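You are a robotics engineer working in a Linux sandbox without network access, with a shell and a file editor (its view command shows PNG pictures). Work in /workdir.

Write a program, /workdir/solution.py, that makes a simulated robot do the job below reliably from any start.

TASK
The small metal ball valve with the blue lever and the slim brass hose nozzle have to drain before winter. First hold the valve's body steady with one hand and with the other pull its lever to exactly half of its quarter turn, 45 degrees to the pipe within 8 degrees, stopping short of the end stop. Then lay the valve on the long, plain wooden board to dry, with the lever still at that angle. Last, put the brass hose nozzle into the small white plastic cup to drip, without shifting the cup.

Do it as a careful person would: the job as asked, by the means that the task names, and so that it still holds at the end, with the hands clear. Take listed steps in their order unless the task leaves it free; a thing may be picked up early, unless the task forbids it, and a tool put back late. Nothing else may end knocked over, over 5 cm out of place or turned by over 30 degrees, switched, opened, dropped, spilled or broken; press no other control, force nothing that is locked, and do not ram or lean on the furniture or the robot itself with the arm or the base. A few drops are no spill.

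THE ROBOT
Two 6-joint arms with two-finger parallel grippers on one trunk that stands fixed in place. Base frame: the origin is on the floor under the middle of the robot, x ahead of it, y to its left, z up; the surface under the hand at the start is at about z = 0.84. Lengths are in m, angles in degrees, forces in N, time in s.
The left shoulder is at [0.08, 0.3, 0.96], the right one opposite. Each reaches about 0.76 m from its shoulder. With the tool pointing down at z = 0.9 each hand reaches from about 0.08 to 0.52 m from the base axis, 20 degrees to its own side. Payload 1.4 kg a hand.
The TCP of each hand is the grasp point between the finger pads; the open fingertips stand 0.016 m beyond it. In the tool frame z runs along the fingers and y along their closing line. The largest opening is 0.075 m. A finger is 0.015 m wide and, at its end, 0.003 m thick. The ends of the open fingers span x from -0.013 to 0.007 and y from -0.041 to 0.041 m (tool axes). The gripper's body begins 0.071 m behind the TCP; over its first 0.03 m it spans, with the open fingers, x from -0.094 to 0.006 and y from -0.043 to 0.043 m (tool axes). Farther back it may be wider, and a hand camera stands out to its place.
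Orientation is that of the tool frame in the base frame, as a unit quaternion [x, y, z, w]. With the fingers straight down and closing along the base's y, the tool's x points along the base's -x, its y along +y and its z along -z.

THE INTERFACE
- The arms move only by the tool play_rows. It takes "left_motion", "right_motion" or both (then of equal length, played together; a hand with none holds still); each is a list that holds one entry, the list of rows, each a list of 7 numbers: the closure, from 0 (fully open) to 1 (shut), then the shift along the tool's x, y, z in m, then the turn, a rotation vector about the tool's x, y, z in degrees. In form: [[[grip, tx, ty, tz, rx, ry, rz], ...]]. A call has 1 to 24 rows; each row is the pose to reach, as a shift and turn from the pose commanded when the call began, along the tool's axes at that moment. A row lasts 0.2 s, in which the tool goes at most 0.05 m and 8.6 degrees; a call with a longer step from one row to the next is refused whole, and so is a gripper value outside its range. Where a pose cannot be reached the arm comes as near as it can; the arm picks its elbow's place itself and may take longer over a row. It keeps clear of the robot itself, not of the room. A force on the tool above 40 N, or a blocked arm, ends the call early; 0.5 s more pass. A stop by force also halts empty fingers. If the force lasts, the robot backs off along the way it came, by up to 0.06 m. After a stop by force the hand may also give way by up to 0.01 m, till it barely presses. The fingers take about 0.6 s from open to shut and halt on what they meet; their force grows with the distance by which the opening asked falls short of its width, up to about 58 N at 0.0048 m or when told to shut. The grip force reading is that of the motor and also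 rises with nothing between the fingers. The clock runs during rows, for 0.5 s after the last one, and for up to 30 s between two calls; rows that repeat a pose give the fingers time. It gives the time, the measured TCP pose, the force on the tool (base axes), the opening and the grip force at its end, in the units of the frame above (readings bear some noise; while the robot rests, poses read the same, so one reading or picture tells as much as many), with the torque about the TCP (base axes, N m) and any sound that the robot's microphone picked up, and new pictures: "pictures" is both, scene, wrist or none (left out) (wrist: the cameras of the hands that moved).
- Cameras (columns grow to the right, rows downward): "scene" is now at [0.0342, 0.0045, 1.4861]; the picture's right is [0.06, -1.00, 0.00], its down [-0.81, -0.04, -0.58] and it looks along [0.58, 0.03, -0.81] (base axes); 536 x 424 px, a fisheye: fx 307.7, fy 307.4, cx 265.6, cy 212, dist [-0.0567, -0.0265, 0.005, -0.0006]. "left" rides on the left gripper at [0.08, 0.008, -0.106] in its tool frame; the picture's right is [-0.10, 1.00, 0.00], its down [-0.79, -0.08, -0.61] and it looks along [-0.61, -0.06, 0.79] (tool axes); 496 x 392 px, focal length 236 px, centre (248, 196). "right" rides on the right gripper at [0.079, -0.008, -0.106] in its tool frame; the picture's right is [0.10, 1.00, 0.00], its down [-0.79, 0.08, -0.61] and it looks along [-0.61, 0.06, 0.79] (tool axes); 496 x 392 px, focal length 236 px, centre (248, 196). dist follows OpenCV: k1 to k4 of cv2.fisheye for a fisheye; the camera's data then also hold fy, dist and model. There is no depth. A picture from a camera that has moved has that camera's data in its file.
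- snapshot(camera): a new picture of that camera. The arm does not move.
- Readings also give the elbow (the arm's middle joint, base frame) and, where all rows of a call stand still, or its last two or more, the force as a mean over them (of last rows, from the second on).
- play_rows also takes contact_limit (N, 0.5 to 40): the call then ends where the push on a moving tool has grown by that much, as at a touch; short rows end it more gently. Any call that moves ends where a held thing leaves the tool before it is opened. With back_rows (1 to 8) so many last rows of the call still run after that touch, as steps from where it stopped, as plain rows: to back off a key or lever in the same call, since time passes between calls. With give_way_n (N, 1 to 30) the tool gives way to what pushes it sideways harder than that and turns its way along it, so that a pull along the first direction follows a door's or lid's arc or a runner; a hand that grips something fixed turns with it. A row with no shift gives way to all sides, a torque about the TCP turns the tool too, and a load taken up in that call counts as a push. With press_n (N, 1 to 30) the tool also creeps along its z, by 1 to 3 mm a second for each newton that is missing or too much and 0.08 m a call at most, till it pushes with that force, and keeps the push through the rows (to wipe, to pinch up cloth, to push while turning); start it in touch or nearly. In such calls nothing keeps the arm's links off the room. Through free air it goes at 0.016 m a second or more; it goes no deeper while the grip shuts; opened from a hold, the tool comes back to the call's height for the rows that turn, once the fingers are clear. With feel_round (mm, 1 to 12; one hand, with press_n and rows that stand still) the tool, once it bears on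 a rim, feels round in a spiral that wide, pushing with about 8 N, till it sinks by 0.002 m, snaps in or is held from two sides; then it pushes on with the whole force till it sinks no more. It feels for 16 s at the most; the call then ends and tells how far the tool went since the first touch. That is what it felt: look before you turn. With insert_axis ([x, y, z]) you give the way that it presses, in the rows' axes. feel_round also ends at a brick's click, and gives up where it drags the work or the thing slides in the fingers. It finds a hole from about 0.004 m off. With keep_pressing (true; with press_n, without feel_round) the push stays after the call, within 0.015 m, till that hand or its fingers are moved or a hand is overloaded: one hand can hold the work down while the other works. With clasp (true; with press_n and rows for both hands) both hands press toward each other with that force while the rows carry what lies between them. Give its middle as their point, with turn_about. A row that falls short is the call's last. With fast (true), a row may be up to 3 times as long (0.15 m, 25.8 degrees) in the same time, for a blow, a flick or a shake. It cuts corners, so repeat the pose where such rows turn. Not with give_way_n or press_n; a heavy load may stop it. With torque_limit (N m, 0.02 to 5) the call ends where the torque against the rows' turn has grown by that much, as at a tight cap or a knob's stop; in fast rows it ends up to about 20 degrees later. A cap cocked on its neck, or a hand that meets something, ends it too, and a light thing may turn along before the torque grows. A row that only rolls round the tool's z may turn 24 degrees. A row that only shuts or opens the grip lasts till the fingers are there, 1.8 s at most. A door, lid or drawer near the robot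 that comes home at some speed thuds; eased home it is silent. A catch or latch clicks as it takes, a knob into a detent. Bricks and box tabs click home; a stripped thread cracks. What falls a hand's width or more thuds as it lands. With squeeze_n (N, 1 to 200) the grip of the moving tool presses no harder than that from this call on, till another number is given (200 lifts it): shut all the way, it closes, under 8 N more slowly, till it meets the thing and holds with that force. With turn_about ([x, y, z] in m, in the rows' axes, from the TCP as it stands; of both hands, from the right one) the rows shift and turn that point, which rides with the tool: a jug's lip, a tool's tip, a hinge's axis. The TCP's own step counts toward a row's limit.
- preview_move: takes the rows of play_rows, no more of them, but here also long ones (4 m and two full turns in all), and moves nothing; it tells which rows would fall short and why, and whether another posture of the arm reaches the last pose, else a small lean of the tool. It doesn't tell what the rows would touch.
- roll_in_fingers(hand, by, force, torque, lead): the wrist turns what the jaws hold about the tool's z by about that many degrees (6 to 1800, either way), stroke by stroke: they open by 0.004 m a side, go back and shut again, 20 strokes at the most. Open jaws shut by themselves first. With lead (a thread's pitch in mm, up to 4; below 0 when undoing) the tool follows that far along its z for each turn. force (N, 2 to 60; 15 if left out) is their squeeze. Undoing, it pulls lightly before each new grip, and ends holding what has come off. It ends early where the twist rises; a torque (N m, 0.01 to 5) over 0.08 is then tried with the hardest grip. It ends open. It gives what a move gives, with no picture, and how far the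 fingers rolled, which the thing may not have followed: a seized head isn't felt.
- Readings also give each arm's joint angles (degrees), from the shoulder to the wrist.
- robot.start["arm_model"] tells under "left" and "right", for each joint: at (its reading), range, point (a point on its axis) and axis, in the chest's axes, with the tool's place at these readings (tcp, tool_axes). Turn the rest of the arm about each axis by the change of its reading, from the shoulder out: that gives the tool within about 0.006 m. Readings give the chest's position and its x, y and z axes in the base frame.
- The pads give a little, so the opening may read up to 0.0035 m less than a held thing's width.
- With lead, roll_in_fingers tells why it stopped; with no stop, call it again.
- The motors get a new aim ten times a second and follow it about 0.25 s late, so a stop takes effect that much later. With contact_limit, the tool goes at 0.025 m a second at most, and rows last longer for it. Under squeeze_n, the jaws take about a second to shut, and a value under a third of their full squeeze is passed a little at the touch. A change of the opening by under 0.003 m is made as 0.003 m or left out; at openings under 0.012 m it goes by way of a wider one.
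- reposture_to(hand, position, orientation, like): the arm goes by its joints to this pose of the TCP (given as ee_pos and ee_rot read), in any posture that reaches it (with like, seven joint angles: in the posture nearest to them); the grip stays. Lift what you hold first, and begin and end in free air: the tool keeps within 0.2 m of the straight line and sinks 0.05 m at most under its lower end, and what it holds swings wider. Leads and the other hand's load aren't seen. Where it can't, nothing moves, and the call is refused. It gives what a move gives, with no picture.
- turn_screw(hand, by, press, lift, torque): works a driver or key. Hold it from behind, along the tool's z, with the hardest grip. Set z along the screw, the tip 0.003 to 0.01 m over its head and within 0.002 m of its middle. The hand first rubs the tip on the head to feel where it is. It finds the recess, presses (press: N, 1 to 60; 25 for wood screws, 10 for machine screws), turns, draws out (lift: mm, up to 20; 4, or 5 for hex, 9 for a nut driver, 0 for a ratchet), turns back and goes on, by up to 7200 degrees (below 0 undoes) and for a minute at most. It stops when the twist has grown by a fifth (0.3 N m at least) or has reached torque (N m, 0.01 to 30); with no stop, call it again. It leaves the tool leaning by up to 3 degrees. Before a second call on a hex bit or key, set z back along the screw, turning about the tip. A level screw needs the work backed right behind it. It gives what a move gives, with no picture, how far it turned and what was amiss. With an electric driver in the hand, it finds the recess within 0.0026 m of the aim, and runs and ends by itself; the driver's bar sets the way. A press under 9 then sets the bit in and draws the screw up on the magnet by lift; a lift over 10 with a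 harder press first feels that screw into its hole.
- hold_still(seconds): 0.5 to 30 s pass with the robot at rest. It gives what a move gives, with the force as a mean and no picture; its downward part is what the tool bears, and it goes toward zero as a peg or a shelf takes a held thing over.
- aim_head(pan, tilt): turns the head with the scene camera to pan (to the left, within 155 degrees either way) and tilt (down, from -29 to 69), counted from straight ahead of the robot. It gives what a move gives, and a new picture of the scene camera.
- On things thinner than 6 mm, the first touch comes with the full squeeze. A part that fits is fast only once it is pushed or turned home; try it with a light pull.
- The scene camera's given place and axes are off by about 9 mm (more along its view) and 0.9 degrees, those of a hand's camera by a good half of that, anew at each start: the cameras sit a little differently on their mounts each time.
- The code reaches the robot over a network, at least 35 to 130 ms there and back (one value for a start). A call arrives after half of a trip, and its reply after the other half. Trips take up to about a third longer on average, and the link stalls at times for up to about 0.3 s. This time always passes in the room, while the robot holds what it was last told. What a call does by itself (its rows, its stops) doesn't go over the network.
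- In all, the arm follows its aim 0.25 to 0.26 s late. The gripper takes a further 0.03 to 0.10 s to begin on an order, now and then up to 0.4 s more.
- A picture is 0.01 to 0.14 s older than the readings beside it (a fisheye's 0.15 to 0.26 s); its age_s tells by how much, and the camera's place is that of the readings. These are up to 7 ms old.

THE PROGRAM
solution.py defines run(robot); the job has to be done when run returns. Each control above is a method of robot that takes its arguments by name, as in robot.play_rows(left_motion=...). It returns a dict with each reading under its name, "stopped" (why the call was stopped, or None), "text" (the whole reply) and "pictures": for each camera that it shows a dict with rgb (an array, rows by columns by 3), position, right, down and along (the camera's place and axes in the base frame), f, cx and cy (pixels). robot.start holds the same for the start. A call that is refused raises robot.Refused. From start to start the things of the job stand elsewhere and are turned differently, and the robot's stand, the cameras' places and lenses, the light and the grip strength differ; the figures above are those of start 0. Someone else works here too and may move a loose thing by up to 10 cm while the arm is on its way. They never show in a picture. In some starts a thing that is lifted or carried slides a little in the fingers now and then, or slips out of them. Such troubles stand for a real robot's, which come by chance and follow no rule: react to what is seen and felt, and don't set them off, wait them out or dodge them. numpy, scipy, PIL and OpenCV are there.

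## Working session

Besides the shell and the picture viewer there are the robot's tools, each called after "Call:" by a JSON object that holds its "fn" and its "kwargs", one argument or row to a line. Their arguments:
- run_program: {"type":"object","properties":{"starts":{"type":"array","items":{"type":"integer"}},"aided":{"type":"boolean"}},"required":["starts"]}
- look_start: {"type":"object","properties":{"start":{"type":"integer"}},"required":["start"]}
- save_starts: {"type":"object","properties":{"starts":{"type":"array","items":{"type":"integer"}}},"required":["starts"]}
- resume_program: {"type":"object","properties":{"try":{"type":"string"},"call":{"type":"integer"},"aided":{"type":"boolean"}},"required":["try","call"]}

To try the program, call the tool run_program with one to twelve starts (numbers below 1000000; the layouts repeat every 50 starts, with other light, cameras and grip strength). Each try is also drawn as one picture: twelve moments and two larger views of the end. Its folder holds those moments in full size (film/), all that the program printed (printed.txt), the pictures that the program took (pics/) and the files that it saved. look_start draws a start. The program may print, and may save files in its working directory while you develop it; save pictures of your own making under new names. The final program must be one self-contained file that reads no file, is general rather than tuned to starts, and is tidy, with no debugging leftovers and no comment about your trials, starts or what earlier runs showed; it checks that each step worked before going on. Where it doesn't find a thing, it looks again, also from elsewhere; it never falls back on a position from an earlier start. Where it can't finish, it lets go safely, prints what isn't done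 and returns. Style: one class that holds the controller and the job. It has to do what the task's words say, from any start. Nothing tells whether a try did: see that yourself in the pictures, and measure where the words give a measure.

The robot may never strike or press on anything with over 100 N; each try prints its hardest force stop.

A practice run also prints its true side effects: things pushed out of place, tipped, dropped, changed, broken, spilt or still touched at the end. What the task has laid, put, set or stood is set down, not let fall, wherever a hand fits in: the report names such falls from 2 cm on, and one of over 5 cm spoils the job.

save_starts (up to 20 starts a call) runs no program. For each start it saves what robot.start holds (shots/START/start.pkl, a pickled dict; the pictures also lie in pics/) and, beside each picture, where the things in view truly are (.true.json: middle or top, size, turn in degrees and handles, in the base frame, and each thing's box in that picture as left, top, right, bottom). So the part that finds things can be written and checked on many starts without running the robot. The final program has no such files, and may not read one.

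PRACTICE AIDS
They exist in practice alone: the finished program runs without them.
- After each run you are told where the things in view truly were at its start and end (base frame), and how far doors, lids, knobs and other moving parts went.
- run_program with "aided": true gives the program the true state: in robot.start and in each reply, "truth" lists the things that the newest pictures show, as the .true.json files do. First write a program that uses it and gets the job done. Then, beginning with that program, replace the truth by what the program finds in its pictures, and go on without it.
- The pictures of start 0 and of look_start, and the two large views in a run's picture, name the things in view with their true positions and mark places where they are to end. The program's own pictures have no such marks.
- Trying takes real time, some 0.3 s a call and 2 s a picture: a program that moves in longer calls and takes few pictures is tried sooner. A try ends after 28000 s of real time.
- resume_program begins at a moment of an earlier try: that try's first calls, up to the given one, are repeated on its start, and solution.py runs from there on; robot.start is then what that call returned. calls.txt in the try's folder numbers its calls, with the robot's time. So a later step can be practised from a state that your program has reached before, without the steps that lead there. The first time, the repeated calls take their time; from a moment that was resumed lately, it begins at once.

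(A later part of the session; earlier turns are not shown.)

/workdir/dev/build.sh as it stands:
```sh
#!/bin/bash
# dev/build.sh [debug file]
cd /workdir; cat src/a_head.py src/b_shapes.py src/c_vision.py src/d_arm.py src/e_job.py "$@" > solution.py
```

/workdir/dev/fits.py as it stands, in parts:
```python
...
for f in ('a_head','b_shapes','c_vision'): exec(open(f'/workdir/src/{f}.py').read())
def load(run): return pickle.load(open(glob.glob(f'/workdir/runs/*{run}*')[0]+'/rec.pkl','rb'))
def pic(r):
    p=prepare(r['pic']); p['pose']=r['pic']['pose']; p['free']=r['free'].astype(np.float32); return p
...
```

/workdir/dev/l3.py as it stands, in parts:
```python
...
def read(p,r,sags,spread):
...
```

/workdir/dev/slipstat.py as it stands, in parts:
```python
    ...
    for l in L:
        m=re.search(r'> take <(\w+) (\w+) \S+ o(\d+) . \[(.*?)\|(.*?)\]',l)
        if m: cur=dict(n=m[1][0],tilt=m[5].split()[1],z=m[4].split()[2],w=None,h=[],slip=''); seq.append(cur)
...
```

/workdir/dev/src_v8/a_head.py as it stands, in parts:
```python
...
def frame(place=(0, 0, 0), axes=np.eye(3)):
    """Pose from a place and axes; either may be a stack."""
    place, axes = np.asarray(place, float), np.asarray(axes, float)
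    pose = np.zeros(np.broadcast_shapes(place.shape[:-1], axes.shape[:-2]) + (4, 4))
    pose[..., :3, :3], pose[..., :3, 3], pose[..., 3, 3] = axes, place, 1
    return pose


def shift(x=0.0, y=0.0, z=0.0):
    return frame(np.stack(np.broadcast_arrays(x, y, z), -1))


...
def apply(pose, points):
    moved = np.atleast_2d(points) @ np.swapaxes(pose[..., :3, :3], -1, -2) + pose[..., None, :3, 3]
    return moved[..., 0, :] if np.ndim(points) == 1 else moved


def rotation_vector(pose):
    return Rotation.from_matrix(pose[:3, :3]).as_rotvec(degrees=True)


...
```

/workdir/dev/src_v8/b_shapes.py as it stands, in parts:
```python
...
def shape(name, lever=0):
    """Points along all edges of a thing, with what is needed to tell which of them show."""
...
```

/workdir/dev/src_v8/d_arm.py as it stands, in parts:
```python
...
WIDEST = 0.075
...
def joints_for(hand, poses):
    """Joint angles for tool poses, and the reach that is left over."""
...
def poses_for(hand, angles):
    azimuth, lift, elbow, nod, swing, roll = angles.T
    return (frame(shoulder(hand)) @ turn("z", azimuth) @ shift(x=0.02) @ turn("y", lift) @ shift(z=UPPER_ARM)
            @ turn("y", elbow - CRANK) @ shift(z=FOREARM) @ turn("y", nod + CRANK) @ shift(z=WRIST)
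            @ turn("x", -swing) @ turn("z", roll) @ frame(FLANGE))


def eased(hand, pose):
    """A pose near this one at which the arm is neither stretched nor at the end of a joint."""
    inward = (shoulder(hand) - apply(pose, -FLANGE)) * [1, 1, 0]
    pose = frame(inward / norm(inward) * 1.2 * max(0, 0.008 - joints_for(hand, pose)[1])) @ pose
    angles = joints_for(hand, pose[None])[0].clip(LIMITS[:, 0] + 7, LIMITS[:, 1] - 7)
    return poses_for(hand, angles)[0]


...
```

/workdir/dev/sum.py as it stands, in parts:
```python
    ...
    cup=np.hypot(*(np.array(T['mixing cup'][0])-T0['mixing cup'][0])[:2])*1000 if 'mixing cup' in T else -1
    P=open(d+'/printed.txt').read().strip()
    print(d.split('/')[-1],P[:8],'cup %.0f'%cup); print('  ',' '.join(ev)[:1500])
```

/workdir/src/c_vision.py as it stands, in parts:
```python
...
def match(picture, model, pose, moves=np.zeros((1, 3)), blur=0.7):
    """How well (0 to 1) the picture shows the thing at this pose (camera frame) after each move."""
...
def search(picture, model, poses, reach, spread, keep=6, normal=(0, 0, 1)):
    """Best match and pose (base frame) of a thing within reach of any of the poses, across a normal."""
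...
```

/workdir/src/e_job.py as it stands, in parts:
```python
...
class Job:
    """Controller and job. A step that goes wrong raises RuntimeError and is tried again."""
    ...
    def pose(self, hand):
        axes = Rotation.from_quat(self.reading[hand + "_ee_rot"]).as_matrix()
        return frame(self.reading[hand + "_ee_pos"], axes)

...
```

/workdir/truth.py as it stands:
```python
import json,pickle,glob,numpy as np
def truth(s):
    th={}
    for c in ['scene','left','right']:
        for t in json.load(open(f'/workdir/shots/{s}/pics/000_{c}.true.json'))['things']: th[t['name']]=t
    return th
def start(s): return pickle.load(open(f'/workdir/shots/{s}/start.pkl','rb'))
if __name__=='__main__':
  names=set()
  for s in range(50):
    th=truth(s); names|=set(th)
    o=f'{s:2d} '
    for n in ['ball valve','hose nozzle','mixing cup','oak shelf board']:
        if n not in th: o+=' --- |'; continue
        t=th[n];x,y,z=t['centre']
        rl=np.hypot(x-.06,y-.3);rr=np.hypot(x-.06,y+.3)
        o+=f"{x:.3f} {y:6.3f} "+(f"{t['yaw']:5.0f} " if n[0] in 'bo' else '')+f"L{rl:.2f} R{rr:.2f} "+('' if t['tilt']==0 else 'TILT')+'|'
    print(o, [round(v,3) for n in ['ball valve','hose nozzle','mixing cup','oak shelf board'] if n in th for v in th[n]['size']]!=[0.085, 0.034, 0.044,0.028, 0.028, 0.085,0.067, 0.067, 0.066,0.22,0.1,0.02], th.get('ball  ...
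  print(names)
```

```bash
cd /workdir && cat > dev/cup2.py <<'E'
import glob,re,sys
rows=[]
for d in sorted(glob.glob('/workdir/runs/04[0-7]_*')):
    try: L=open(d+'/log.txt').read().split('\n')
    except: continue
    out=[];on=0
    for l in L:
        s=l.strip()
        if s.startswith('> stand_nozzle'): on=1; out.append('|')
        elif s.startswith('> confirm_cup') or s.startswith('!'): on=0
        elif on and s.startswith('= find_cup'): out.append('=')
        elif on and re.match(r'fit\d+ cup',s):
            g=re.findall(r'-?[\d.]+',s.split('cup')[1]); out.append('%s(%s,%s,%s;%s,%s)'%(g[0],g[7],g[8],g[9],g[5],g[6]))
    print(d.split('/')[-1].replace('start',''),' '.join(out)[:170])
E
python3 dev/cup2.py
```

```text
040_25 | 0.48(-6,4,25;0,-1) = 0.36(-25,4,10;-3,1) | 0.53(-2,0,18;-3,-3) = 0.50(0,1,-2;-2,2)
040_39 | 0.42(-11,-4,1;3,0) 0.55(-14,-3,-7;3,0) = 0.61(-1,0,2;4,-1)
040_45 | 0.62(-7,16,4;-3,-2) = 0.57(4,0,-7;-1,2)
040_46 | 0.60(5,2,17;0,-4) = 0.60(-2,0,2;-2,-3)
040_47 | 0.61(-16,1,10;-2,1) = 0.60(-1,2,2;-1,0)
040_48 | 0.62(-10,5,9;1,-2) = 0.55(-2,-2,-1;1,0)
040_49 | 0.55(3,-3,5;-1,0) = 0.55(1,3,-1;-1,0)
040_63 | 0.67(2,-1,14;-1,-4) = 0.58(-3,-11,-2;-2,-4)
041_113 | 0.44(-2,0,15;-1,1) = 0.37(-6,-3,7;2,-1)
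041_125 | 0.56(9,-24,25;-2,-4) = 0.23(3,-10,19;-1,-1)
041_148 | 0.52(-7,4,10;0,-2) = 0.48(-3,0,1;0,-2)
041_75 | 0.49(-6,6,27;-1,1) = 0.50(-11,-2,1;-4,0)
041_94 | 0.59(7,-7,18;-2,-5) = 0.64(7,11,3;-7,-1)
041_98 | 0.61(-6,9,10;0,-2) = 0.60(-2,-1,2;-1,-1)
042_150 | 0.51(-1,-1,0;1,-1) = 0.53(-1,1,1;0,-1)
042_151 | 0.57(-2,-5,5;-2,-1) = 0.58(6,4,-3;-4,1)
042_152 | 0.64(-4,7,2;1,0) = 0.63(-2,-7,1;1,-1)
042_153 | 0.54(-8,-3,-2;-1,-5) = 0.42(0,-6,6;4,-4)
042_154 | 0.55(-4,13,4;-1,0) = 0.39(3,-3,0;-2,1)
042_155 | 0.55(-9,6,-2;0,1) = 0.57(-1,0,-1;1,1)
042_156 | 0.63(-6,1,0;0,-3) = 0.49(-5,-6,0;1,-3)
042_157 | 0.61(-9,-6,2;1,0) = 0.60(1,-1,0;1,0)
042_158 | | 0.54(2,-6,6;-1,-3) = 0.54(1,1,1;-2,-3)
042_159 | 0.60(4,5,5;-2,1) = 0.54(2,-1,0;-2,0)
042_163 
042_175 | 0.50(0,0,0;-4,0) = 0.39(-1,2,5;-4,-2)
043_160 | 0.54(7,8,-5;-2,0) = 0.55(-3,-4,0;1,-2)
043_161 | 0.49(-11,-4,2;-1,-3) = 0.53(0,2,2;-1,-3)
043_162 | 0.55(8,-7,5;-3,-2) = 0.59(5,14,-1;-5,3)
043_164 | 0.58(10,0,3;-1,-2) = 0.60(1,6,-1;-3,0)
043_165 | 0.58(-3,0,-2;-2,3) = 0.52(2,4,2;3,3)
043_166 | 0.64(7,-3,1;-5,1) = 0.64(2,7,-1;-6,-1)
043_167 | 0.48(8,9,-2;0,0) = 0.61(0,1,-2;0,0)
043_168 | 0.45(17,-8,2;-2,1) = 0.49(4,4,-3;-3,1)
043_169 | 0.52(-13,9,-3;2,1) = 0.62(-1,-4,-4;4,1)
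043_170 | 0.51(-9,1,-2;1,0) = 0.55(1,-3,1;1,-2)
043_171 | 0.60(-2,-5,1;1,-3) = 0.51(0,4,2;-2,-2)
043_172 | 0.39(-8,-2,0;1,1) 0.42(-12,0,2;0,1) = 0.35(2,1,0;1,1)
044_173 | 0.61(-1,0,0;2,-1) = 0.62(0,0,1;0,0)
044_174 | 0.61(-16,0,-1;0,-2) = 0.60(1,-2,-2;1,-1)
044_176 | 0.56(4,-6,1;0,-2) = 0.64(0,5,0;-1,1)
044_177 | 0.56(-4,8,3;-3,2) = 0.49(-4,2,3;0,1)
044_178 | 0.38(-2,5,3;1,-1) 0.43(4,6,4;1,0) = 0.51(-4,-7,0;0,-1)
044_179 | | 0.61(13,13,-2;1,2) = 0.42(0,-2,0;-1,0)
044_180 | 0.47(-19,8,2;0,2) = 0.60(5,-3,-4;0,-1)
044_181 | 0.61(2,-1,1;-1,1) = 0.70(1,4,-1;0,0)
044_201 | 0.54(2,-8,3;-2,-1) = 0.55(6,7,0;-2,1)
044_216 | 0.46(5,-34,-7;7,-2) = 0.27(3,6,-3;2,1)
046_534 | 0.51(15,-15,4;1,-2) = 0.52(1,2,1;0,-1)
046_540 | 0.63(-19,6,-1;-2,2) = 0.51(5,-1,-3;0,0)
046_541 | 0.49(-10,0,0;2,-1) = 0.39(3,-2,0;-1,0)
046_542 | 0.63(-17,-2,3;4,-1) = 0.58(1,0,-2;0,0)
047_176 | 0.53(5,-4,4;1,-3) = 0.55(0,3,1;0,0)
047_534 | 0.56(-15,-6,2;0,-3) = 0.56(2,3,1;0,0)
047_551 | 0.51(23,-68,7;11,7) = 0.17(3,13,12;-7,3) | 0.16(11,20,34;-1,-2) 0.18(28,32,-27;-1,1)
047_560 | 0.57(19,-4,8;0,-7) = 0.50(-7,12,-5;0,3)
047_566 
047_575 | 0.59(1,3,3;-4,0) = 0.55(-3,-5,4;-1,-1)
047_582 | 0.63(-5,6,2;0,1) = 0.51(8,1,-3;-1,0)
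047_584 | 0.55(-7,-3,4;1,-2) = 0.47(1,2,2;0,0)
047_587 
047_588 | 0.60(-1,1,3;1,1) = 0.51(2,-1,0;0,0)
047_592 | 0.58(-18,-10,-2;4,0) = 0.60(5,4,-4;1,1)
047_599 | 0.52(1,3,3;-1,1) = 0.55(1,3,0;-1,1)
```

```bash
cd /workdir && grep -n "stand_nozzle" -A22 runs/047_start551/log.txt | grep -v TRUE | head -30 | cut -c1-170; cat dev/p1.py | head -40
```

```text
159:  > stand_nozzle t=146 #86
161-    travel r [510 53 997|-131 42 179] miss [-2, 0, 1] clear 47 #87 F [4, 3, 2]
162-    fit29 cup 0.51 [625 18 857|37 11 7] d [23, -68, 7]
163-    = find_cup [653 19 883|0 0 0]
164-    fit30 nozzle 0.57 [492 34 947|7 20 -18] d [-1, -1, 0]
165-    hold [-1 -1 57|-143 69 177] 0.0177
167-    settle r [618 -24 1038|-155 65 157] miss [-1, 0, -2] clear 95 #90 F [-2, -1, -2]
168-    fit31 cup 0.17 [659 34 896|0 -7 3] d [3, 13, 12]
171-    settle r [650 15 1031|-155 65 157] miss [0, 0, 1] clear 77 #93 F [-4, -1, -2]
172-    > confirm_cup t=158 #93
173-      fit32 cup 0.71 [609 86 840|0 0 0] d [19, 6, 0]
174-      fit33 cup 0.73 [609 86 840|36 0 0] d [0, 0, 0]
176-    settle r [652 17 985|-152 62 160] miss [1, 2, 3] clear 40 #95 F [-2, -2, 1]
177-    > lower [652 17 948|-152 62 160] t=160 #95
178-      . [651.8, 17.3, 967.8]
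180-      . [651.8, 17.6, 953.1]
--
475:  > stand_nozzle t=466 #254
478-    travel r [505 -290 1006|130 30 180] miss [1, 3, 1] clear 47 #256 F [6, 1, 2]
479-    fit115 cup 0.16 [577 -258 882|-24 -1 -2] d [11, 20, 34]
481-    travel r [541 -161 1006|130 48 180] miss [1, -1, 6] clear 83 #258 F [3, 2, 1]
482-    fit116 cup 0.18 [595 -245 821|-24 -1 1] d [28, 32, -27]
483:    ! drain_nozzle/stand_nozzle/find_cup: RuntimeError('the cup is not where it was')
484-> recover t=476 #259
488-  settle r [545 -161 1047|123 49 171] miss [0, 0, -9] clear 98 #263 F [8, 4, 3]
490-  travel r [625 32 964|-148 55 -178] miss [1, -7, 11] clear 70 #264 F [-8, -5, -2]
491-  > lower [626 25 914|0 0 0] t=486 #264
492-    . [627.2, 26.5, 960.7]
494-    . [625.3, 26.3, 942.3]
496-    . [626.6, 25.8, 932.7]
import sys,time; sys.path.insert(0,'/workdir')
from truth import *
for f in ('a_head','b_shapes','c_vision','d_arm','e_job'): exec(open(f'/workdir/src/{f}.py').read())
N={'valve':'ball valve','nozzle':'hose nozzle','cup':'mixing cup','board':'oak shelf board'}
class R: pass
def job(s):
    r=R(); r.start=start(s); j=Job(r); th=truth(s)
    j.things={k:shift(*th[n]['centre'][:2],.84)@turn('z',th[n]['yaw'] if k in('valve','board') else 0) for k,n in N.items()}
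    j.overview=prepare(r.start['pictures']['scene']); j.reading=dict(r.start); return j
def desc(j,o):
    g=j.things[o.name]@o.pose; z=g[:3,2]
    return f"{o.cost:.1f} {o.hand[0]} {'D' if o.direct else '-'} h{bearing(z):.0f} t{np.degrees(np.arccos(-z[2])):.0f} o{o.opening*1000:.0f} cl{j.clearance(o.hand,g,o.opening,(o.name,))*1000:.0f}"
def hold(j,o):
    j.reading[o.hand+'_ee_pos']=(j.things[o.name]@o.pose)[:3,3]; j.reading[o.hand+"_gripper_width"]=.025; j.load=o; o.level=0; del j.things[o.name]
def plan(j,name):
    out=''; j.detour=3
    for k in range(4):
        o=j.choose_grasp(name,j.things[name]); out+=desc(j,o); hold(j,o)
        if o.direct: break
        j.detour+=3; sp=j.choose_spot(); j.things[name]=j.grounded(name,sp); j.load=None; out+=f" >{sp[0,3]:.2f},{sp[1,3]:.2f}> "
    if name=='valve' and o.direct:
        H=j.choose_posture(); out+=f" H{H[:3,3].round(2).tolist()}{Rotation.from_matrix(H[:3,:3]).as_euler('ZYX',degrees=True).round().astype(int).tolist()}".replace(', ',',')
        j.things['valve']=j.choose_rest(); j.entry_costs.clear()
    elif o.direct: out+=f" e{j.choose_entry(o.hand,o.hold)[0]:.1f}"
    j.load=None
    return out
if __name__=='__main__':
  for s in map(int,sys.argv[1:]):
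    j=job(s); t0=time.time(); out=f'{s:2d} '+plan(j,'valve')+' | '; keep=dict(j.things); out+=plan(j,'nozzle')+f' {time.time()-t0:.0f}s'
    t0=time.time(); j.things=keep; j.things['nozzle']=keep['nozzle']@turn('z',s*77)@fallen('nozzle',0)[0]
    print(out,'\n     lying:',plan(j,'nozzle'),f'{time.time()-t0:.0f}s',flush=True)
```

```bash
cd /workdir && cat > dev/cup3.py <<'E'
import sys; sys.path.insert(0,'dev')
from fits import *
from multiprocessing import Pool
def one(d):
    try: R=pickle.load(open(d+'/rec.pkl','rb'))
    except Exception: return ''
    out=''
    for i,r in enumerate(R):
        if r['name']=='cup' and 'find_cup' in r['where'] and r['poses'] is not None:
            g=r['poses'][len(r['poses'])//2]; p=pic(r); M=shape('cup'); ray=apply(g,M['middle'])-p['pose'][:3,3]
            out+=' %d: %.2f %s'%(i,r['score'],np.round((apply(r['pose'],M['middle'])-apply(g,M['middle']))*1000).astype(int).tolist())
            for reach in (0.035,):
                depth=min(.7*reach,.025)/norm(ray); G=frame(np.linspace(-depth,depth,2*int(10*depth)+3)[:,None]*ray)@g
                s,T=search(p,M,G,reach,(0.01,0.01,0.004,3,3,1),min(5+len(G)//5,20),ray)
                out+=' -> %.2f %s'%(s,np.round((apply(T,M['middle'])-apply(r['pose'],M['middle']))*1000).astype(int).tolist())
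    return d.split('/')[-1].replace('start','')+out.replace(', ',',')
if __name__=='__main__':
    for o in Pool(4).map(one,sorted(glob.glob('/workdir/runs/04[0-7]_*'))):
        if o and ':' in o: print(o)
E
time python3 dev/cup3.py
```

```text
040_25 29: 0.48 [-6,4,25] -> 0.63 [3,-3,-3] 36: 0.53 [-2,0,18] -> 0.50 [0,0,0]
040_39 34: 0.42 [-11,-4,1] -> 0.38 [1,-1,-1] 35: 0.55 [-14,-3,-7] -> 0.52 [0,0,0]
040_46 39: 0.60 [5,2,17] -> 0.58 [0,0,0]
040_47 32: 0.61 [-16,1,10] -> 0.58 [0,1,0]
040_48 30: 0.62 [-10,5,9] -> 0.61 [0,0,0]
040_49 30: 0.55 [3,-3,5] -> 0.50 [0,0,0]
040_63 55: 0.67 [2,-1,14] -> 0.67 [0,0,0]
041_113 40: 0.44 [-2,0,15] -> 0.49 [15,-8,-9]
041_125 30: 0.56 [9,-24,25] -> 0.51 [8,-3,-5]
041_148 30: 0.52 [-7,4,10] -> 0.46 [0,0,0]
041_75 30: 0.49 [-6,6,27] -> 0.58 [4,-3,-4]
041_94 37: 0.59 [7,-7,18] -> 0.57 [0,0,0]
041_98 50: 0.61 [-6,9,10] -> 0.61 [0,0,0]
042_150 36: 0.51 [-1,-1,0] -> 0.51 [0,0,0]
042_151 46: 0.57 [-2,-5,5] -> 0.57 [0,0,0]
042_152 48: 0.64 [-4,7,2] -> 0.64 [0,0,0]
042_153 30: 0.54 [-8,-3,-2] -> 0.54 [0,0,0]
042_154 29: 0.55 [-4,13,4] -> 0.55 [0,0,0]
042_155 56: 0.55 [-9,6,-2] -> 0.55 [0,0,0]
042_156 31: 0.63 [-6,1,0] -> 0.63 [0,0,0]
042_157 37: 0.61 [-9,-6,2] -> 0.61 [0,0,0]
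042_158 50: 0.54 [2,-6,6] -> 0.54 [0,0,0]
042_159 29: 0.60 [4,5,5] -> 0.60 [0,0,0]
042_175 29: 0.50 [0,0,0] -> 0.50 [0,0,0]
043_160 39: 0.54 [7,8,-5] -> 0.54 [0,0,0]
043_161 31: 0.49 [-11,-4,2] -> 0.49 [0,0,0]
043_162 44: 0.55 [8,-7,5] -> 0.55 [0,0,0]
043_164 33: 0.58 [10,0,3] -> 0.58 [0,0,0]
043_166 37: 0.64 [7,-3,1] -> 0.64 [0,0,0]
043_167 29: 0.48 [8,9,-2] -> 0.48 [0,0,0]
043_168 32: 0.45 [17,-8,2] -> 0.45 [0,0,0]
043_169 34: 0.52 [-13,9,-3] -> 0.52 [0,0,0]
043_170 49: 0.51 [-9,1,-2] -> 0.51 [0,0,0]
043_171 37: 0.60 [-2,-5,1] -> 0.60 [0,0,0]
043_172 40: 0.39 [-8,-2,0] -> 0.39 [0,0,0] 41: 0.42 [-12,0,2] -> 0.42 [0,0,0]
044_173 36: 0.61 [-1,0,0] -> 0.61 [0,0,0]
044_174 30: 0.61 [-16,0,-1] -> 0.61 [0,0,0]
044_176 32: 0.56 [4,-6,1] -> 0.56 [0,0,0]
044_177 37: 0.56 [-4,8,3] -> 0.56 [0,0,0]
044_178 30: 0.38 [-2,5,3] -> 0.39 [0,0,0] 31: 0.43 [4,6,4] -> 0.43 [0,0,0]
044_180 48: 0.47 [-19,8,2] -> 0.47 [0,0,0]
044_181 33: 0.61 [2,-1,1] -> 0.61 [0,0,0]
044_201 30: 0.54 [2,-8,3] -> 0.54 [0,0,0]
044_216 49: 0.46 [5,-34,-7] -> 0.46 [0,0,0]
046_534 47: 0.51 [15,-15,4] -> 0.51 [0,0,0]
046_540 51: 0.63 [-19,6,-1] -> 0.63 [0,0,0]
046_541 37: 0.49 [-10,0,0] -> 0.49 [0,0,0]
046_542 37: 0.63 [-17,-2,3] -> 0.63 [0,0,0]
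047_176 41: 0.53 [5,-4,4] -> 0.53 [0,0,0]
047_534 47: 0.56 [-15,-6,2] -> 0.56 [0,0,0]
047_551 29: 0.51 [23,-68,7] -> 0.43 [-21,70,-5] 115: 0.16 [11,20,34] -> 0.16 [0,0,0] 116: 0.18 [28,32,-27] -> 0.21 [-15,-7,-3]
047_560 35: 0.57 [19,-4,8] -> 0.57 [0,0,0]
047_575 30: 0.59 [1,3,3] -> 0.59 [0,0,0]
047_582 30: 0.63 [-5,6,2] -> 0.63 [0,0,0]
047_584 46: 0.55 [-7,-3,4] -> 0.55 [0,0,0]
047_588 36: 0.60 [-1,1,3] -> 0.60 [0,0,0]
047_592 38: 0.58 [-18,-10,-2] -> 0.58 [0,0,0]
047_599 30: 0.52 [1,3,3] -> 0.52 [0,0,0]
real	0m4.:00s
user	0m6.007s
sys	0m1.682s
```

```bash
cd /workdir && cat > dev/probe.py <<'E'


def run(robot):
    class R:
        start = robot.start; Refused = robot.Refused
        def __getattr__(self, n): return getattr(robot, n)
    j = Job.__new__(Job); j.robot = robot; j.reading = robot.start; j.load = None; j.closure = dict(left=0, right=1 - 0.04 / WIDEST)
    def show(tag):
        r = j.reading
        print(tag, np.round(j.pose('right')[:3, 3] * 1000).astype(int).tolist(), r['right_joint angles'], np.round(joints_for('right', j.pose('right'))[0], 1).tolist(), 'spare %.1f' % (1000 * joints_for('right', j.pose('right'))[1]), r['right_wrist_force'], r['stopped'], [l[:120] for l in r['text'].split('\n') if 'short' in l])
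    show('start')
    start = j.pose('right'); goal = eased('right', shift(z=0.03) @ start @ shift(z=-0.05)); print('goal', goal[:3, 3], joints_for('right', goal))
    change = inv(start) @ goal
    for k in range(8):
        j.reading = robot.play_rows(right_motion=[[[j.closure['right'], *(change[:3, 3] / 8).tolist(), *(rotation_vector(change) / 8).tolist()]]]); show(k)
E
dev/build.sh dev/probe.py
```

```text
(no output)
```

Call:
{"fn": "resume_program", "kwargs": {
  "try": "047_start566",
  "call": 137,
  "aided": true
}}

```text
start 566: the program ran to its end; ended at 238 s after 8 calls; force stops 0; side effects: none; picture: runs/048_start566/film.png
truly, at the start (base frame, m): ball valve middle [0.584, -0.123, 0.862], turned 177.0 degrees; ball valve lever middle [0.569, -0.122, 0.888], turned to 0.0 degrees (shut 90.0, open 0.0); oak shelf board middle [0.46, 0.033, 0.85], turned -90.0 degrees; hose nozzle middle [0.644, 0.0, 0.882], turned -67.0 degrees; mixing cup middle [0.601, 0.095, 0.873], turned -61.0 degrees; chore list middle [0.585, -0.28, 0.84], its own corners [[0.634, -0.206, 0.84], [0.524, -0.215, 0.84], [0.536, -0.355, 0.84], [0.646, -0.345, 0.84]], 100% lying open; trailer hubcap middle [0.49, -0.55, 0.853], turned -90.0 degrees; wheel cloth middle [0.727, -0.447, 0.843], its own corners [[0.796, -0.522, 0.844], [0.799, -0.383, 0.843], [0.661, -0.375, 0.845], [0.658, -0.514, 0.843]], 100% lying open; tin of paste wax middle [0.78, -0.26, 0.853], turned 90.0 degrees; sanding block middle [0.79, -0.1, 0.855], turned 90.0 degrees; waxing brush middle [0.77, 0.06, 0.882], turned 90.0 degrees
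truly, at the end (base frame, m): ball valve middle [0.463, 0.094, 0.882], turned 91.0 degrees; ball valve lever middle [0.473, 0.105, 0.908], turned to 44.2 degrees (shut 90.0, open 0.0); oak shelf board middle [0.46, 0.033, 0.85], turned -90.0 degrees; hose nozzle middle [0.576, 0.02, 0.85], turned -115.0 degrees; mixing cup middle [0.601, 0.095, 0.873], turned -61.0 degrees; waxing brush middle [0.77, 0.06, 0.882], turned 90.0 degrees; sanding block middle [0.79, -0.1, 0.855], turned 90.0 degrees; chore list middle [0.585, -0.28, 0.84], its own corners [[0.634, -0.206, 0.84], [0.524, -0.215, 0.84], [0.536, -0.355, 0.84], [0.646, -0.345, 0.84]], 100% lying open; tin of paste wax middle [0.78, -0.26, 0.853], turned 90.0 degrees
truly, parts that move: ball valve lever turns from 90 (shut) to 0 (open) degrees: 0 at the start, 0 to 44.2 on the way, 44.2 at the end; spray bottle trigger turns from 0 (shut) to 20 (open) degrees: -0 at the start, -0 to -0 on the way, -0 at the end
start [668, -4, 918] [24.4, 72.4, 0.0, 17.3, 38.9, 83.1, -0.6] [24.3, 71.6, 18.8, 38.1, 6.9, -0.6] spare 0.5 [-3.0, -1.6, 2.5] None []
goal [ 0.63469451 -0.02517877  0.97861748] (array([23.7026253 , 52.06182897, 42.62236403, 33.89107391,  7.39938091,
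       -1.05023557]), np.float64(0.016289883747323153))
0 [664, -4, 927] [24.4, 68.2, 0.0, 23.7, 36.4, 82.8, -0.6] [24.4, 68.2, 23.8, 36.3, 7.2, -0.6] spare 2.0 [2.5, 0.9, 1.5] None []
1 [662, -5, 939] [24.3, 64.8, 0.0, 28.3, 34.2, 82.6, -0.6] [24.3, 64.6, 28.7, 33.9, 7.5, -0.6] spare 4.4 [-1.3, 0.0, 3.1] None []
2 [656, -8, 949] [24.2, 62.0, 0.0, 31.3, 34.4, 82.1, -0.6] [24.2, 62.2, 30.9, 34.7, 7.9, -0.6] spare 5.7 [-10.5, -4.4, 0.6] None []
3 [640, -16, 928] [24.2, 60.9, 0.0, 34.9, 37.2, 82.2, -0.6] [24.2, 60.9, 34.9, 37.1, 7.9, -0.6] spare 8.8 [-13.3, -5.1, -3.3] None []
4 [634, -19, 925] [24.1, 60.2, 0.0, 36.1, 38.2, 82.1, -0.6] [24.1, 60.2, 36.0, 38.3, 7.8, -0.6] spare 9.7 [-15.1, -6.0, -4.2] None []
5 [633, -20, 930] [24.1, 59.5, 0.0, 36.6, 38.2, 82.1, -0.6] [24.1, 59.4, 36.7, 38.1, 7.8, -0.7] spare 10.4 [8.9, 4.7, -0.3] None []
6 [631, -22, 939] [23.9, 57.6, 0.0, 38.1, 38.0, 82.1, -0.7] [23.9, 57.6, 38.3, 37.9, 7.9, -0.7] spare 11.8 [0.5, 0.5, -1.8] None []
7 [628, -25, 946] [23.8, 56.4, 0.0, 38.7, 39.0, 82.1, -0.7] [23.8, 56.5, 38.5, 39.1, 7.9, -0.8] spare 12.0 [10.0, 5.6, 0.9] None []
```

```bash
cd /workdir && cat > dev/probe.py <<'E'


def run(robot):
    j = Job.__new__(Job); j.robot = robot; j.reading = robot.hold_still(seconds=0.5); j.load = None; j.closure = dict(left=0, right=1)
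    def show(tag, want):
        r = j.reading
        print(tag, np.round((j.pose('right') - want)[:3, 3] * 1000).astype(int).tolist(), r['right_joint angles'], np.round(joints_for('right', want)[0], 1).tolist(), 'sp %.0f' % (1000 * joints_for('right', j.pose('right'))[1]), r['right_wrist_force'], r['stopped'], [l[:120] for l in r['text'].split('\n') if 'short' in l])
    start = j.pose('right'); show('start', start); print(start[:3, 3])
    goal = shift(-0.09, -0.09, 0.05) @ start
    path = poses_for('right', np.linspace(joints_for('right', start)[0], joints_for('right', goal)[0], 13))
    for k in range(12):
        change = inv(path[k]) @ path[k + 1]
        j.reading = robot.play_rows(right_motion=[[[1, *(change[:3, 3]).tolist(), *(rotation_vector(change)).tolist()]]]); show(k, path[k + 1])
E
dev/build.sh dev/probe.py
```

```text
(no output)
```

Call:
{"fn": "resume_program", "kwargs": {
  "try": "047_start566",
  "call": 204,
  "aided": true
}}

```text
start 566: the program ran to its end; ended at 352 s after 13 calls; force stops 0; side effects: hose nozzle is still touched; picture: runs/049_start566/film.png
truly, at the start (base frame, m): ball valve middle [0.584, -0.123, 0.862], turned 177.0 degrees; ball valve lever middle [0.569, -0.122, 0.888], turned to 0.0 degrees (shut 90.0, open 0.0); oak shelf board middle [0.46, 0.033, 0.85], turned -90.0 degrees; hose nozzle middle [0.644, 0.0, 0.882], turned -67.0 degrees; mixing cup middle [0.601, 0.095, 0.873], turned -61.0 degrees; chore list middle [0.585, -0.28, 0.84], its own corners [[0.634, -0.206, 0.84], [0.524, -0.215, 0.84], [0.536, -0.355, 0.84], [0.646, -0.345, 0.84]], 100% lying open; trailer hubcap middle [0.49, -0.55, 0.853], turned -90.0 degrees; wheel cloth middle [0.727, -0.447, 0.843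], its own corners [[0.796, -0.522, 0.844], [0.799, -0.383, 0.843], [0.661, -0.375, 0.845], [0.658, -0.514, 0.843]], 100% lying open; tin of paste wax middle [0.78, -0.26, 0.853], turned 90.0 degrees; sanding block middle [0.79, -0.1, 0.855], turned 90.0 degrees; waxing brush middle [0.77, 0.06, 0.882], turned 90.0 degrees
truly, at the end (base frame, m): ball valve middle [0.457, 0.092, 0.882], turned 85.0 degrees; ball valve lever middle [0.468, 0.102, 0.908], turned to 44.2 degrees (shut 90.0, open 0.0); oak shelf board middle [0.447, 0.032, 0.85], turned -96.0 degrees; hose nozzle middle [0.473, -0.126, 0.908], turned -2.0 degrees; mixing cup middle [0.601, 0.095, 0.873], turned -61.0 degrees; chore list middle [0.585, -0.28, 0.84], its own corners [[0.634, -0.206, 0.84], [0.524, -0.215, 0.84], [0.536, -0.355, 0.84], [0.646, -0.345, 0.84]], 100% lying open; sanding block middle [0.79, -0.1, 0.855], turned 90.0 degrees; tin of paste wax middle [0.78, -0.26, 0.853], turned 90.0 degrees; waxing brush middle [0.77, 0.06, 0.882], turned 90.0 degrees; wheel cloth middle [0.727, -0.447, 0.843], its own corners [[0.796, -0.522, 0.844], [0.799, -0.383, 0.843], [0.661, -0.375, 0.845], [0.658, -0.514, 0.843]], 100% lying open
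truly, parts that move: ball valve lever turns from 90 (shut) to 0 (open) degrees: 0 at the start, 0 to 44.2 on the way, 44.2 at the end
start [0, 0, 0] [26.5, 72.7, 0.0, 20.6, 62.7, 96.9, 17.5] [26.5, 72.7, 20.5, 62.7, -6.9, 17.5] sp 1 [8.6, 5.0, -2.5] None []
[ 0.5822 -0.0479  0.8477]
0 [10, 6, 19] [26.1, 67.1, 0.0, 26.8, 58.2, 96.7, 17.4] [26.0, 69.2, 25.9, 60.8, -6.7, 17.0] sp 3 [7.4, 3.8, 0.2] None []
1 [14, 6, 30] [25.5, 62.3, 0.0, 32.6, 55.2, 96.7, 17.2] [25.6, 65.7, 31.3, 58.9, -6.6, 16.6] sp 7 [-12.4, -5.4, -2.9] None []
2 [12, 8, 20] [25.3, 59.6, 0.0, 38.4, 52.8, 96.3, 16.9] [25.1, 62.2, 36.7, 56.9, -6.4, 16.2] sp 12 [-0.3, -0.5, -1.4] None []
3 [7, 4, 7] [24.7, 57.5, 0.0, 43.5, 52.1, 96.1, 16.5] [24.7, 58.7, 42.1, 55.0, -6.2, 15.8] sp 17 [2.8, 2.3, -2.8] None []
4 [2, 3, 4] [24.3, 54.0, 0.0, 49.0, 51.5, 95.8, 16.0] [24.2, 55.1, 47.5, 53.1, -6.0, 15.4] sp 24 [4.4, 2.3, -2.6] None []
5 [-1, 2, 4] [23.9, 50.4, 0.0, 54.4, 50.1, 95.6, 15.6] [23.8, 51.6, 52.9, 51.1, -5.8, 15.0] sp 32 [9.4, 5.1, -0.6] None []
6 [2, 3, 8] [23.4, 47.0, 0.0, 58.7, 48.5, 95.4, 15.1] [23.3, 48.1, 58.3, 49.2, -5.6, 14.6] sp 39 [9.9, 4.9, 0.5] None []
7 [0, 2, 5] [22.9, 43.6, 0.0, 64.4, 46.7, 95.2, 14.7] [22.9, 44.6, 63.7, 47.3, -5.4, 14.2] sp 50 [9.9, 4.6, 0.2] None []
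8 [1, 2, 6] [22.5, 40.3, 0.0, 69.4, 44.8, 95.0, 14.3] [22.4, 41.1, 69.1, 45.3, -5.3, 13.8] sp 60 [8.5, 4.9, 0.7] None []
9 [0, 2, 5] [22.0, 36.6, 0.0, 75.1, 42.8, 94.8, 14.0] [22.0, 37.6, 74.6, 43.4, -5.1, 13.4] sp 72 [6.7, 3.4, 0.1] None []
10 [0, 2, 5] [21.6, 33.1, 0.0, 80.7, 40.7, 94.6, 13.5] [21.5, 34.0, 80.0, 41.5, -4.9, 12.9] sp 86 [7.4, 4.0, -1.1] None []
11 [1, 2, 5] [21.1, 29.6, 0.0, 85.9, 38.8, 94.4, 13.1] [21.1, 30.5, 85.4, 39.5, -4.7, 12.5] sp 99 [9.6, 3.6, 0.1] None []
```

```bash
cd /workdir && cat > dev/spare.py <<'E'
import glob,re,sys
for f in ('a_head','b_shapes','c_vision','d_arm'): exec(open(f'/workdir/src/{f}.py').read())
rows=[]
for d in sorted(glob.glob('/workdir/runs/0[3-9][0-9]_*')):
    if d.split('/')[-1][:3]<sys.argv[1]: continue
    try: L=[l.strip() for l in open(d+'/log.txt')]
    except: continue
    P=open(d+'/printed.txt').read()[:4]
    for i,l in enumerate(L):
        if l.startswith('> take <'):
            name,hand=l.split()[2][1:],l.split()[3]; last=None; ev='ok'; fitz=None
            for k in range(i+1,min(i+60,len(L))):
                s=L[k]
                if s.startswith('settle'): last=s
                if s.startswith('fit'): fitz=s
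                if s.startswith('!'): ev=s.split('Error')[1][2:30]; break
                if s.startswith('~ '+hand): ev='short'
                if s.startswith('hold'): break
            if not last: continue
            g=list(map(float,re.findall(r'-?\d+',last)[:9])); T=frame((np.array(g[:3])+g[6:9])/1000,Rotation.from_euler('ZYX',g[3:6],degrees=True).as_matrix())
            rows.append((round(1000*joints_for(hand,T)[1],1),d.split('/')[-1].replace('start',''),name,hand[0],l.split()[4],ev,P))
rows.sort()
for r in rows[:34]: print(*r)
print(len(rows))
for r in rows[34:]:
    if r[5]!='ok': print(*r)
E
python3 dev/spare.py 040
```

```text
-44.7 047_566 nozzle r c3.54 the hand does not get to the Not 
-19.5 047_566 nozzle r c3.96 the nozzle is not where it w Not 
-5.9 047_566 nozzle r c4.62 the hand does not get to the Not 
1.5 047_566 nozzle r c3.64 short Not 
1.8 047_587 nozzle r c8.80 the nozzle slipped') Not 
3.8 047_566 nozzle r c0.83 the nozzle slipped') Not 
6.0 042_151 nozzle l c11.20 ok Done
7.3 040_45 valve r c5.43 ok Done
7.8 047_566 nozzle l c7.33 the nozzle slipped') Not 
9.6 044_201 nozzle l c11.56 short Done
9.8 042_163 valve r c11.79 short Not 
11.0 047_587 valve r c7.13 the hand does not get to the Not 
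11.4 047_551 nozzle r c4.35 ok Not 
11.5 042_158 valve r c3.75 ok Done
13.3 047_587 nozzle l c14.27 ok Not 
13.8 044_174 nozzle l c1.29 ok Done
14.1 047_566 nozzle r c4.07 ok Not 
14.1 047_587 nozzle l c12.13 ok Not 
14.3 041_148 valve r c1.54 ok Done
15.7 041_98 valve r c1.47 ok Done
16.9 047_566 nozzle r c6.12 ok Not 
18.1 043_165 nozzle r c0.56 the nozzle slipped') Done
18.9 044_179 nozzle r c4.09 ok Done
19.1 044_174 valve r c1.46 ok Done
19.2 040_48 valve r c1.58 ok Done
19.5 040_48 nozzle l c1.49 ok Done
20.0 040_63 valve l c6.68 ok Done
21.0 041_98 nozzle l c1.50 the nozzle slipped') Done
21.1 044_216 nozzle r c0.74 ok Done
21.3 044_179 nozzle l c3.71 ok Done
22.4 041_98 nozzle l c1.19 ok Done
22.5 044_216 valve r c3.13 ok Done
22.7 040_25 valve r c0.90 ok Done
23.0 047_587 nozzle l c17.64 ok Not 
200
23.6 041_98 nozzle l c2.09 the nozzle slipped') Done
29.0 042_163 nozzle l c0.97 the nozzle slipped') Not 
31.9 047_551 nozzle l c9.33 the hand does not get to the Not 
33.5 042_163 nozzle l c0.30 the nozzle slipped') Not 
38.5 040_63 valve l c12.91 the fingers missed the valve Done
38.6 047_587 valve r c5.48 the fingers missed the valve Not 
39.8 043_170 nozzle l c0.02 the nozzle slipped') Done
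39.9 042_163 nozzle l c0.24 the nozzle slipped') Not 
47.4 047_587 nozzle r c1.37 the nozzle slipped') Not 
55.4 040_46 valve r c0.34 the valve slipped') Done
74.8 047_566 valve r c0.71 the valve slipped') Not 
113.3 042_152 valve r c0.19 the valve slipped') Done
150.4 046_534 valve r c3.00 the valve slipped') Done
173.7 043_165 valve r c3.00 the valve slipped') Done
```

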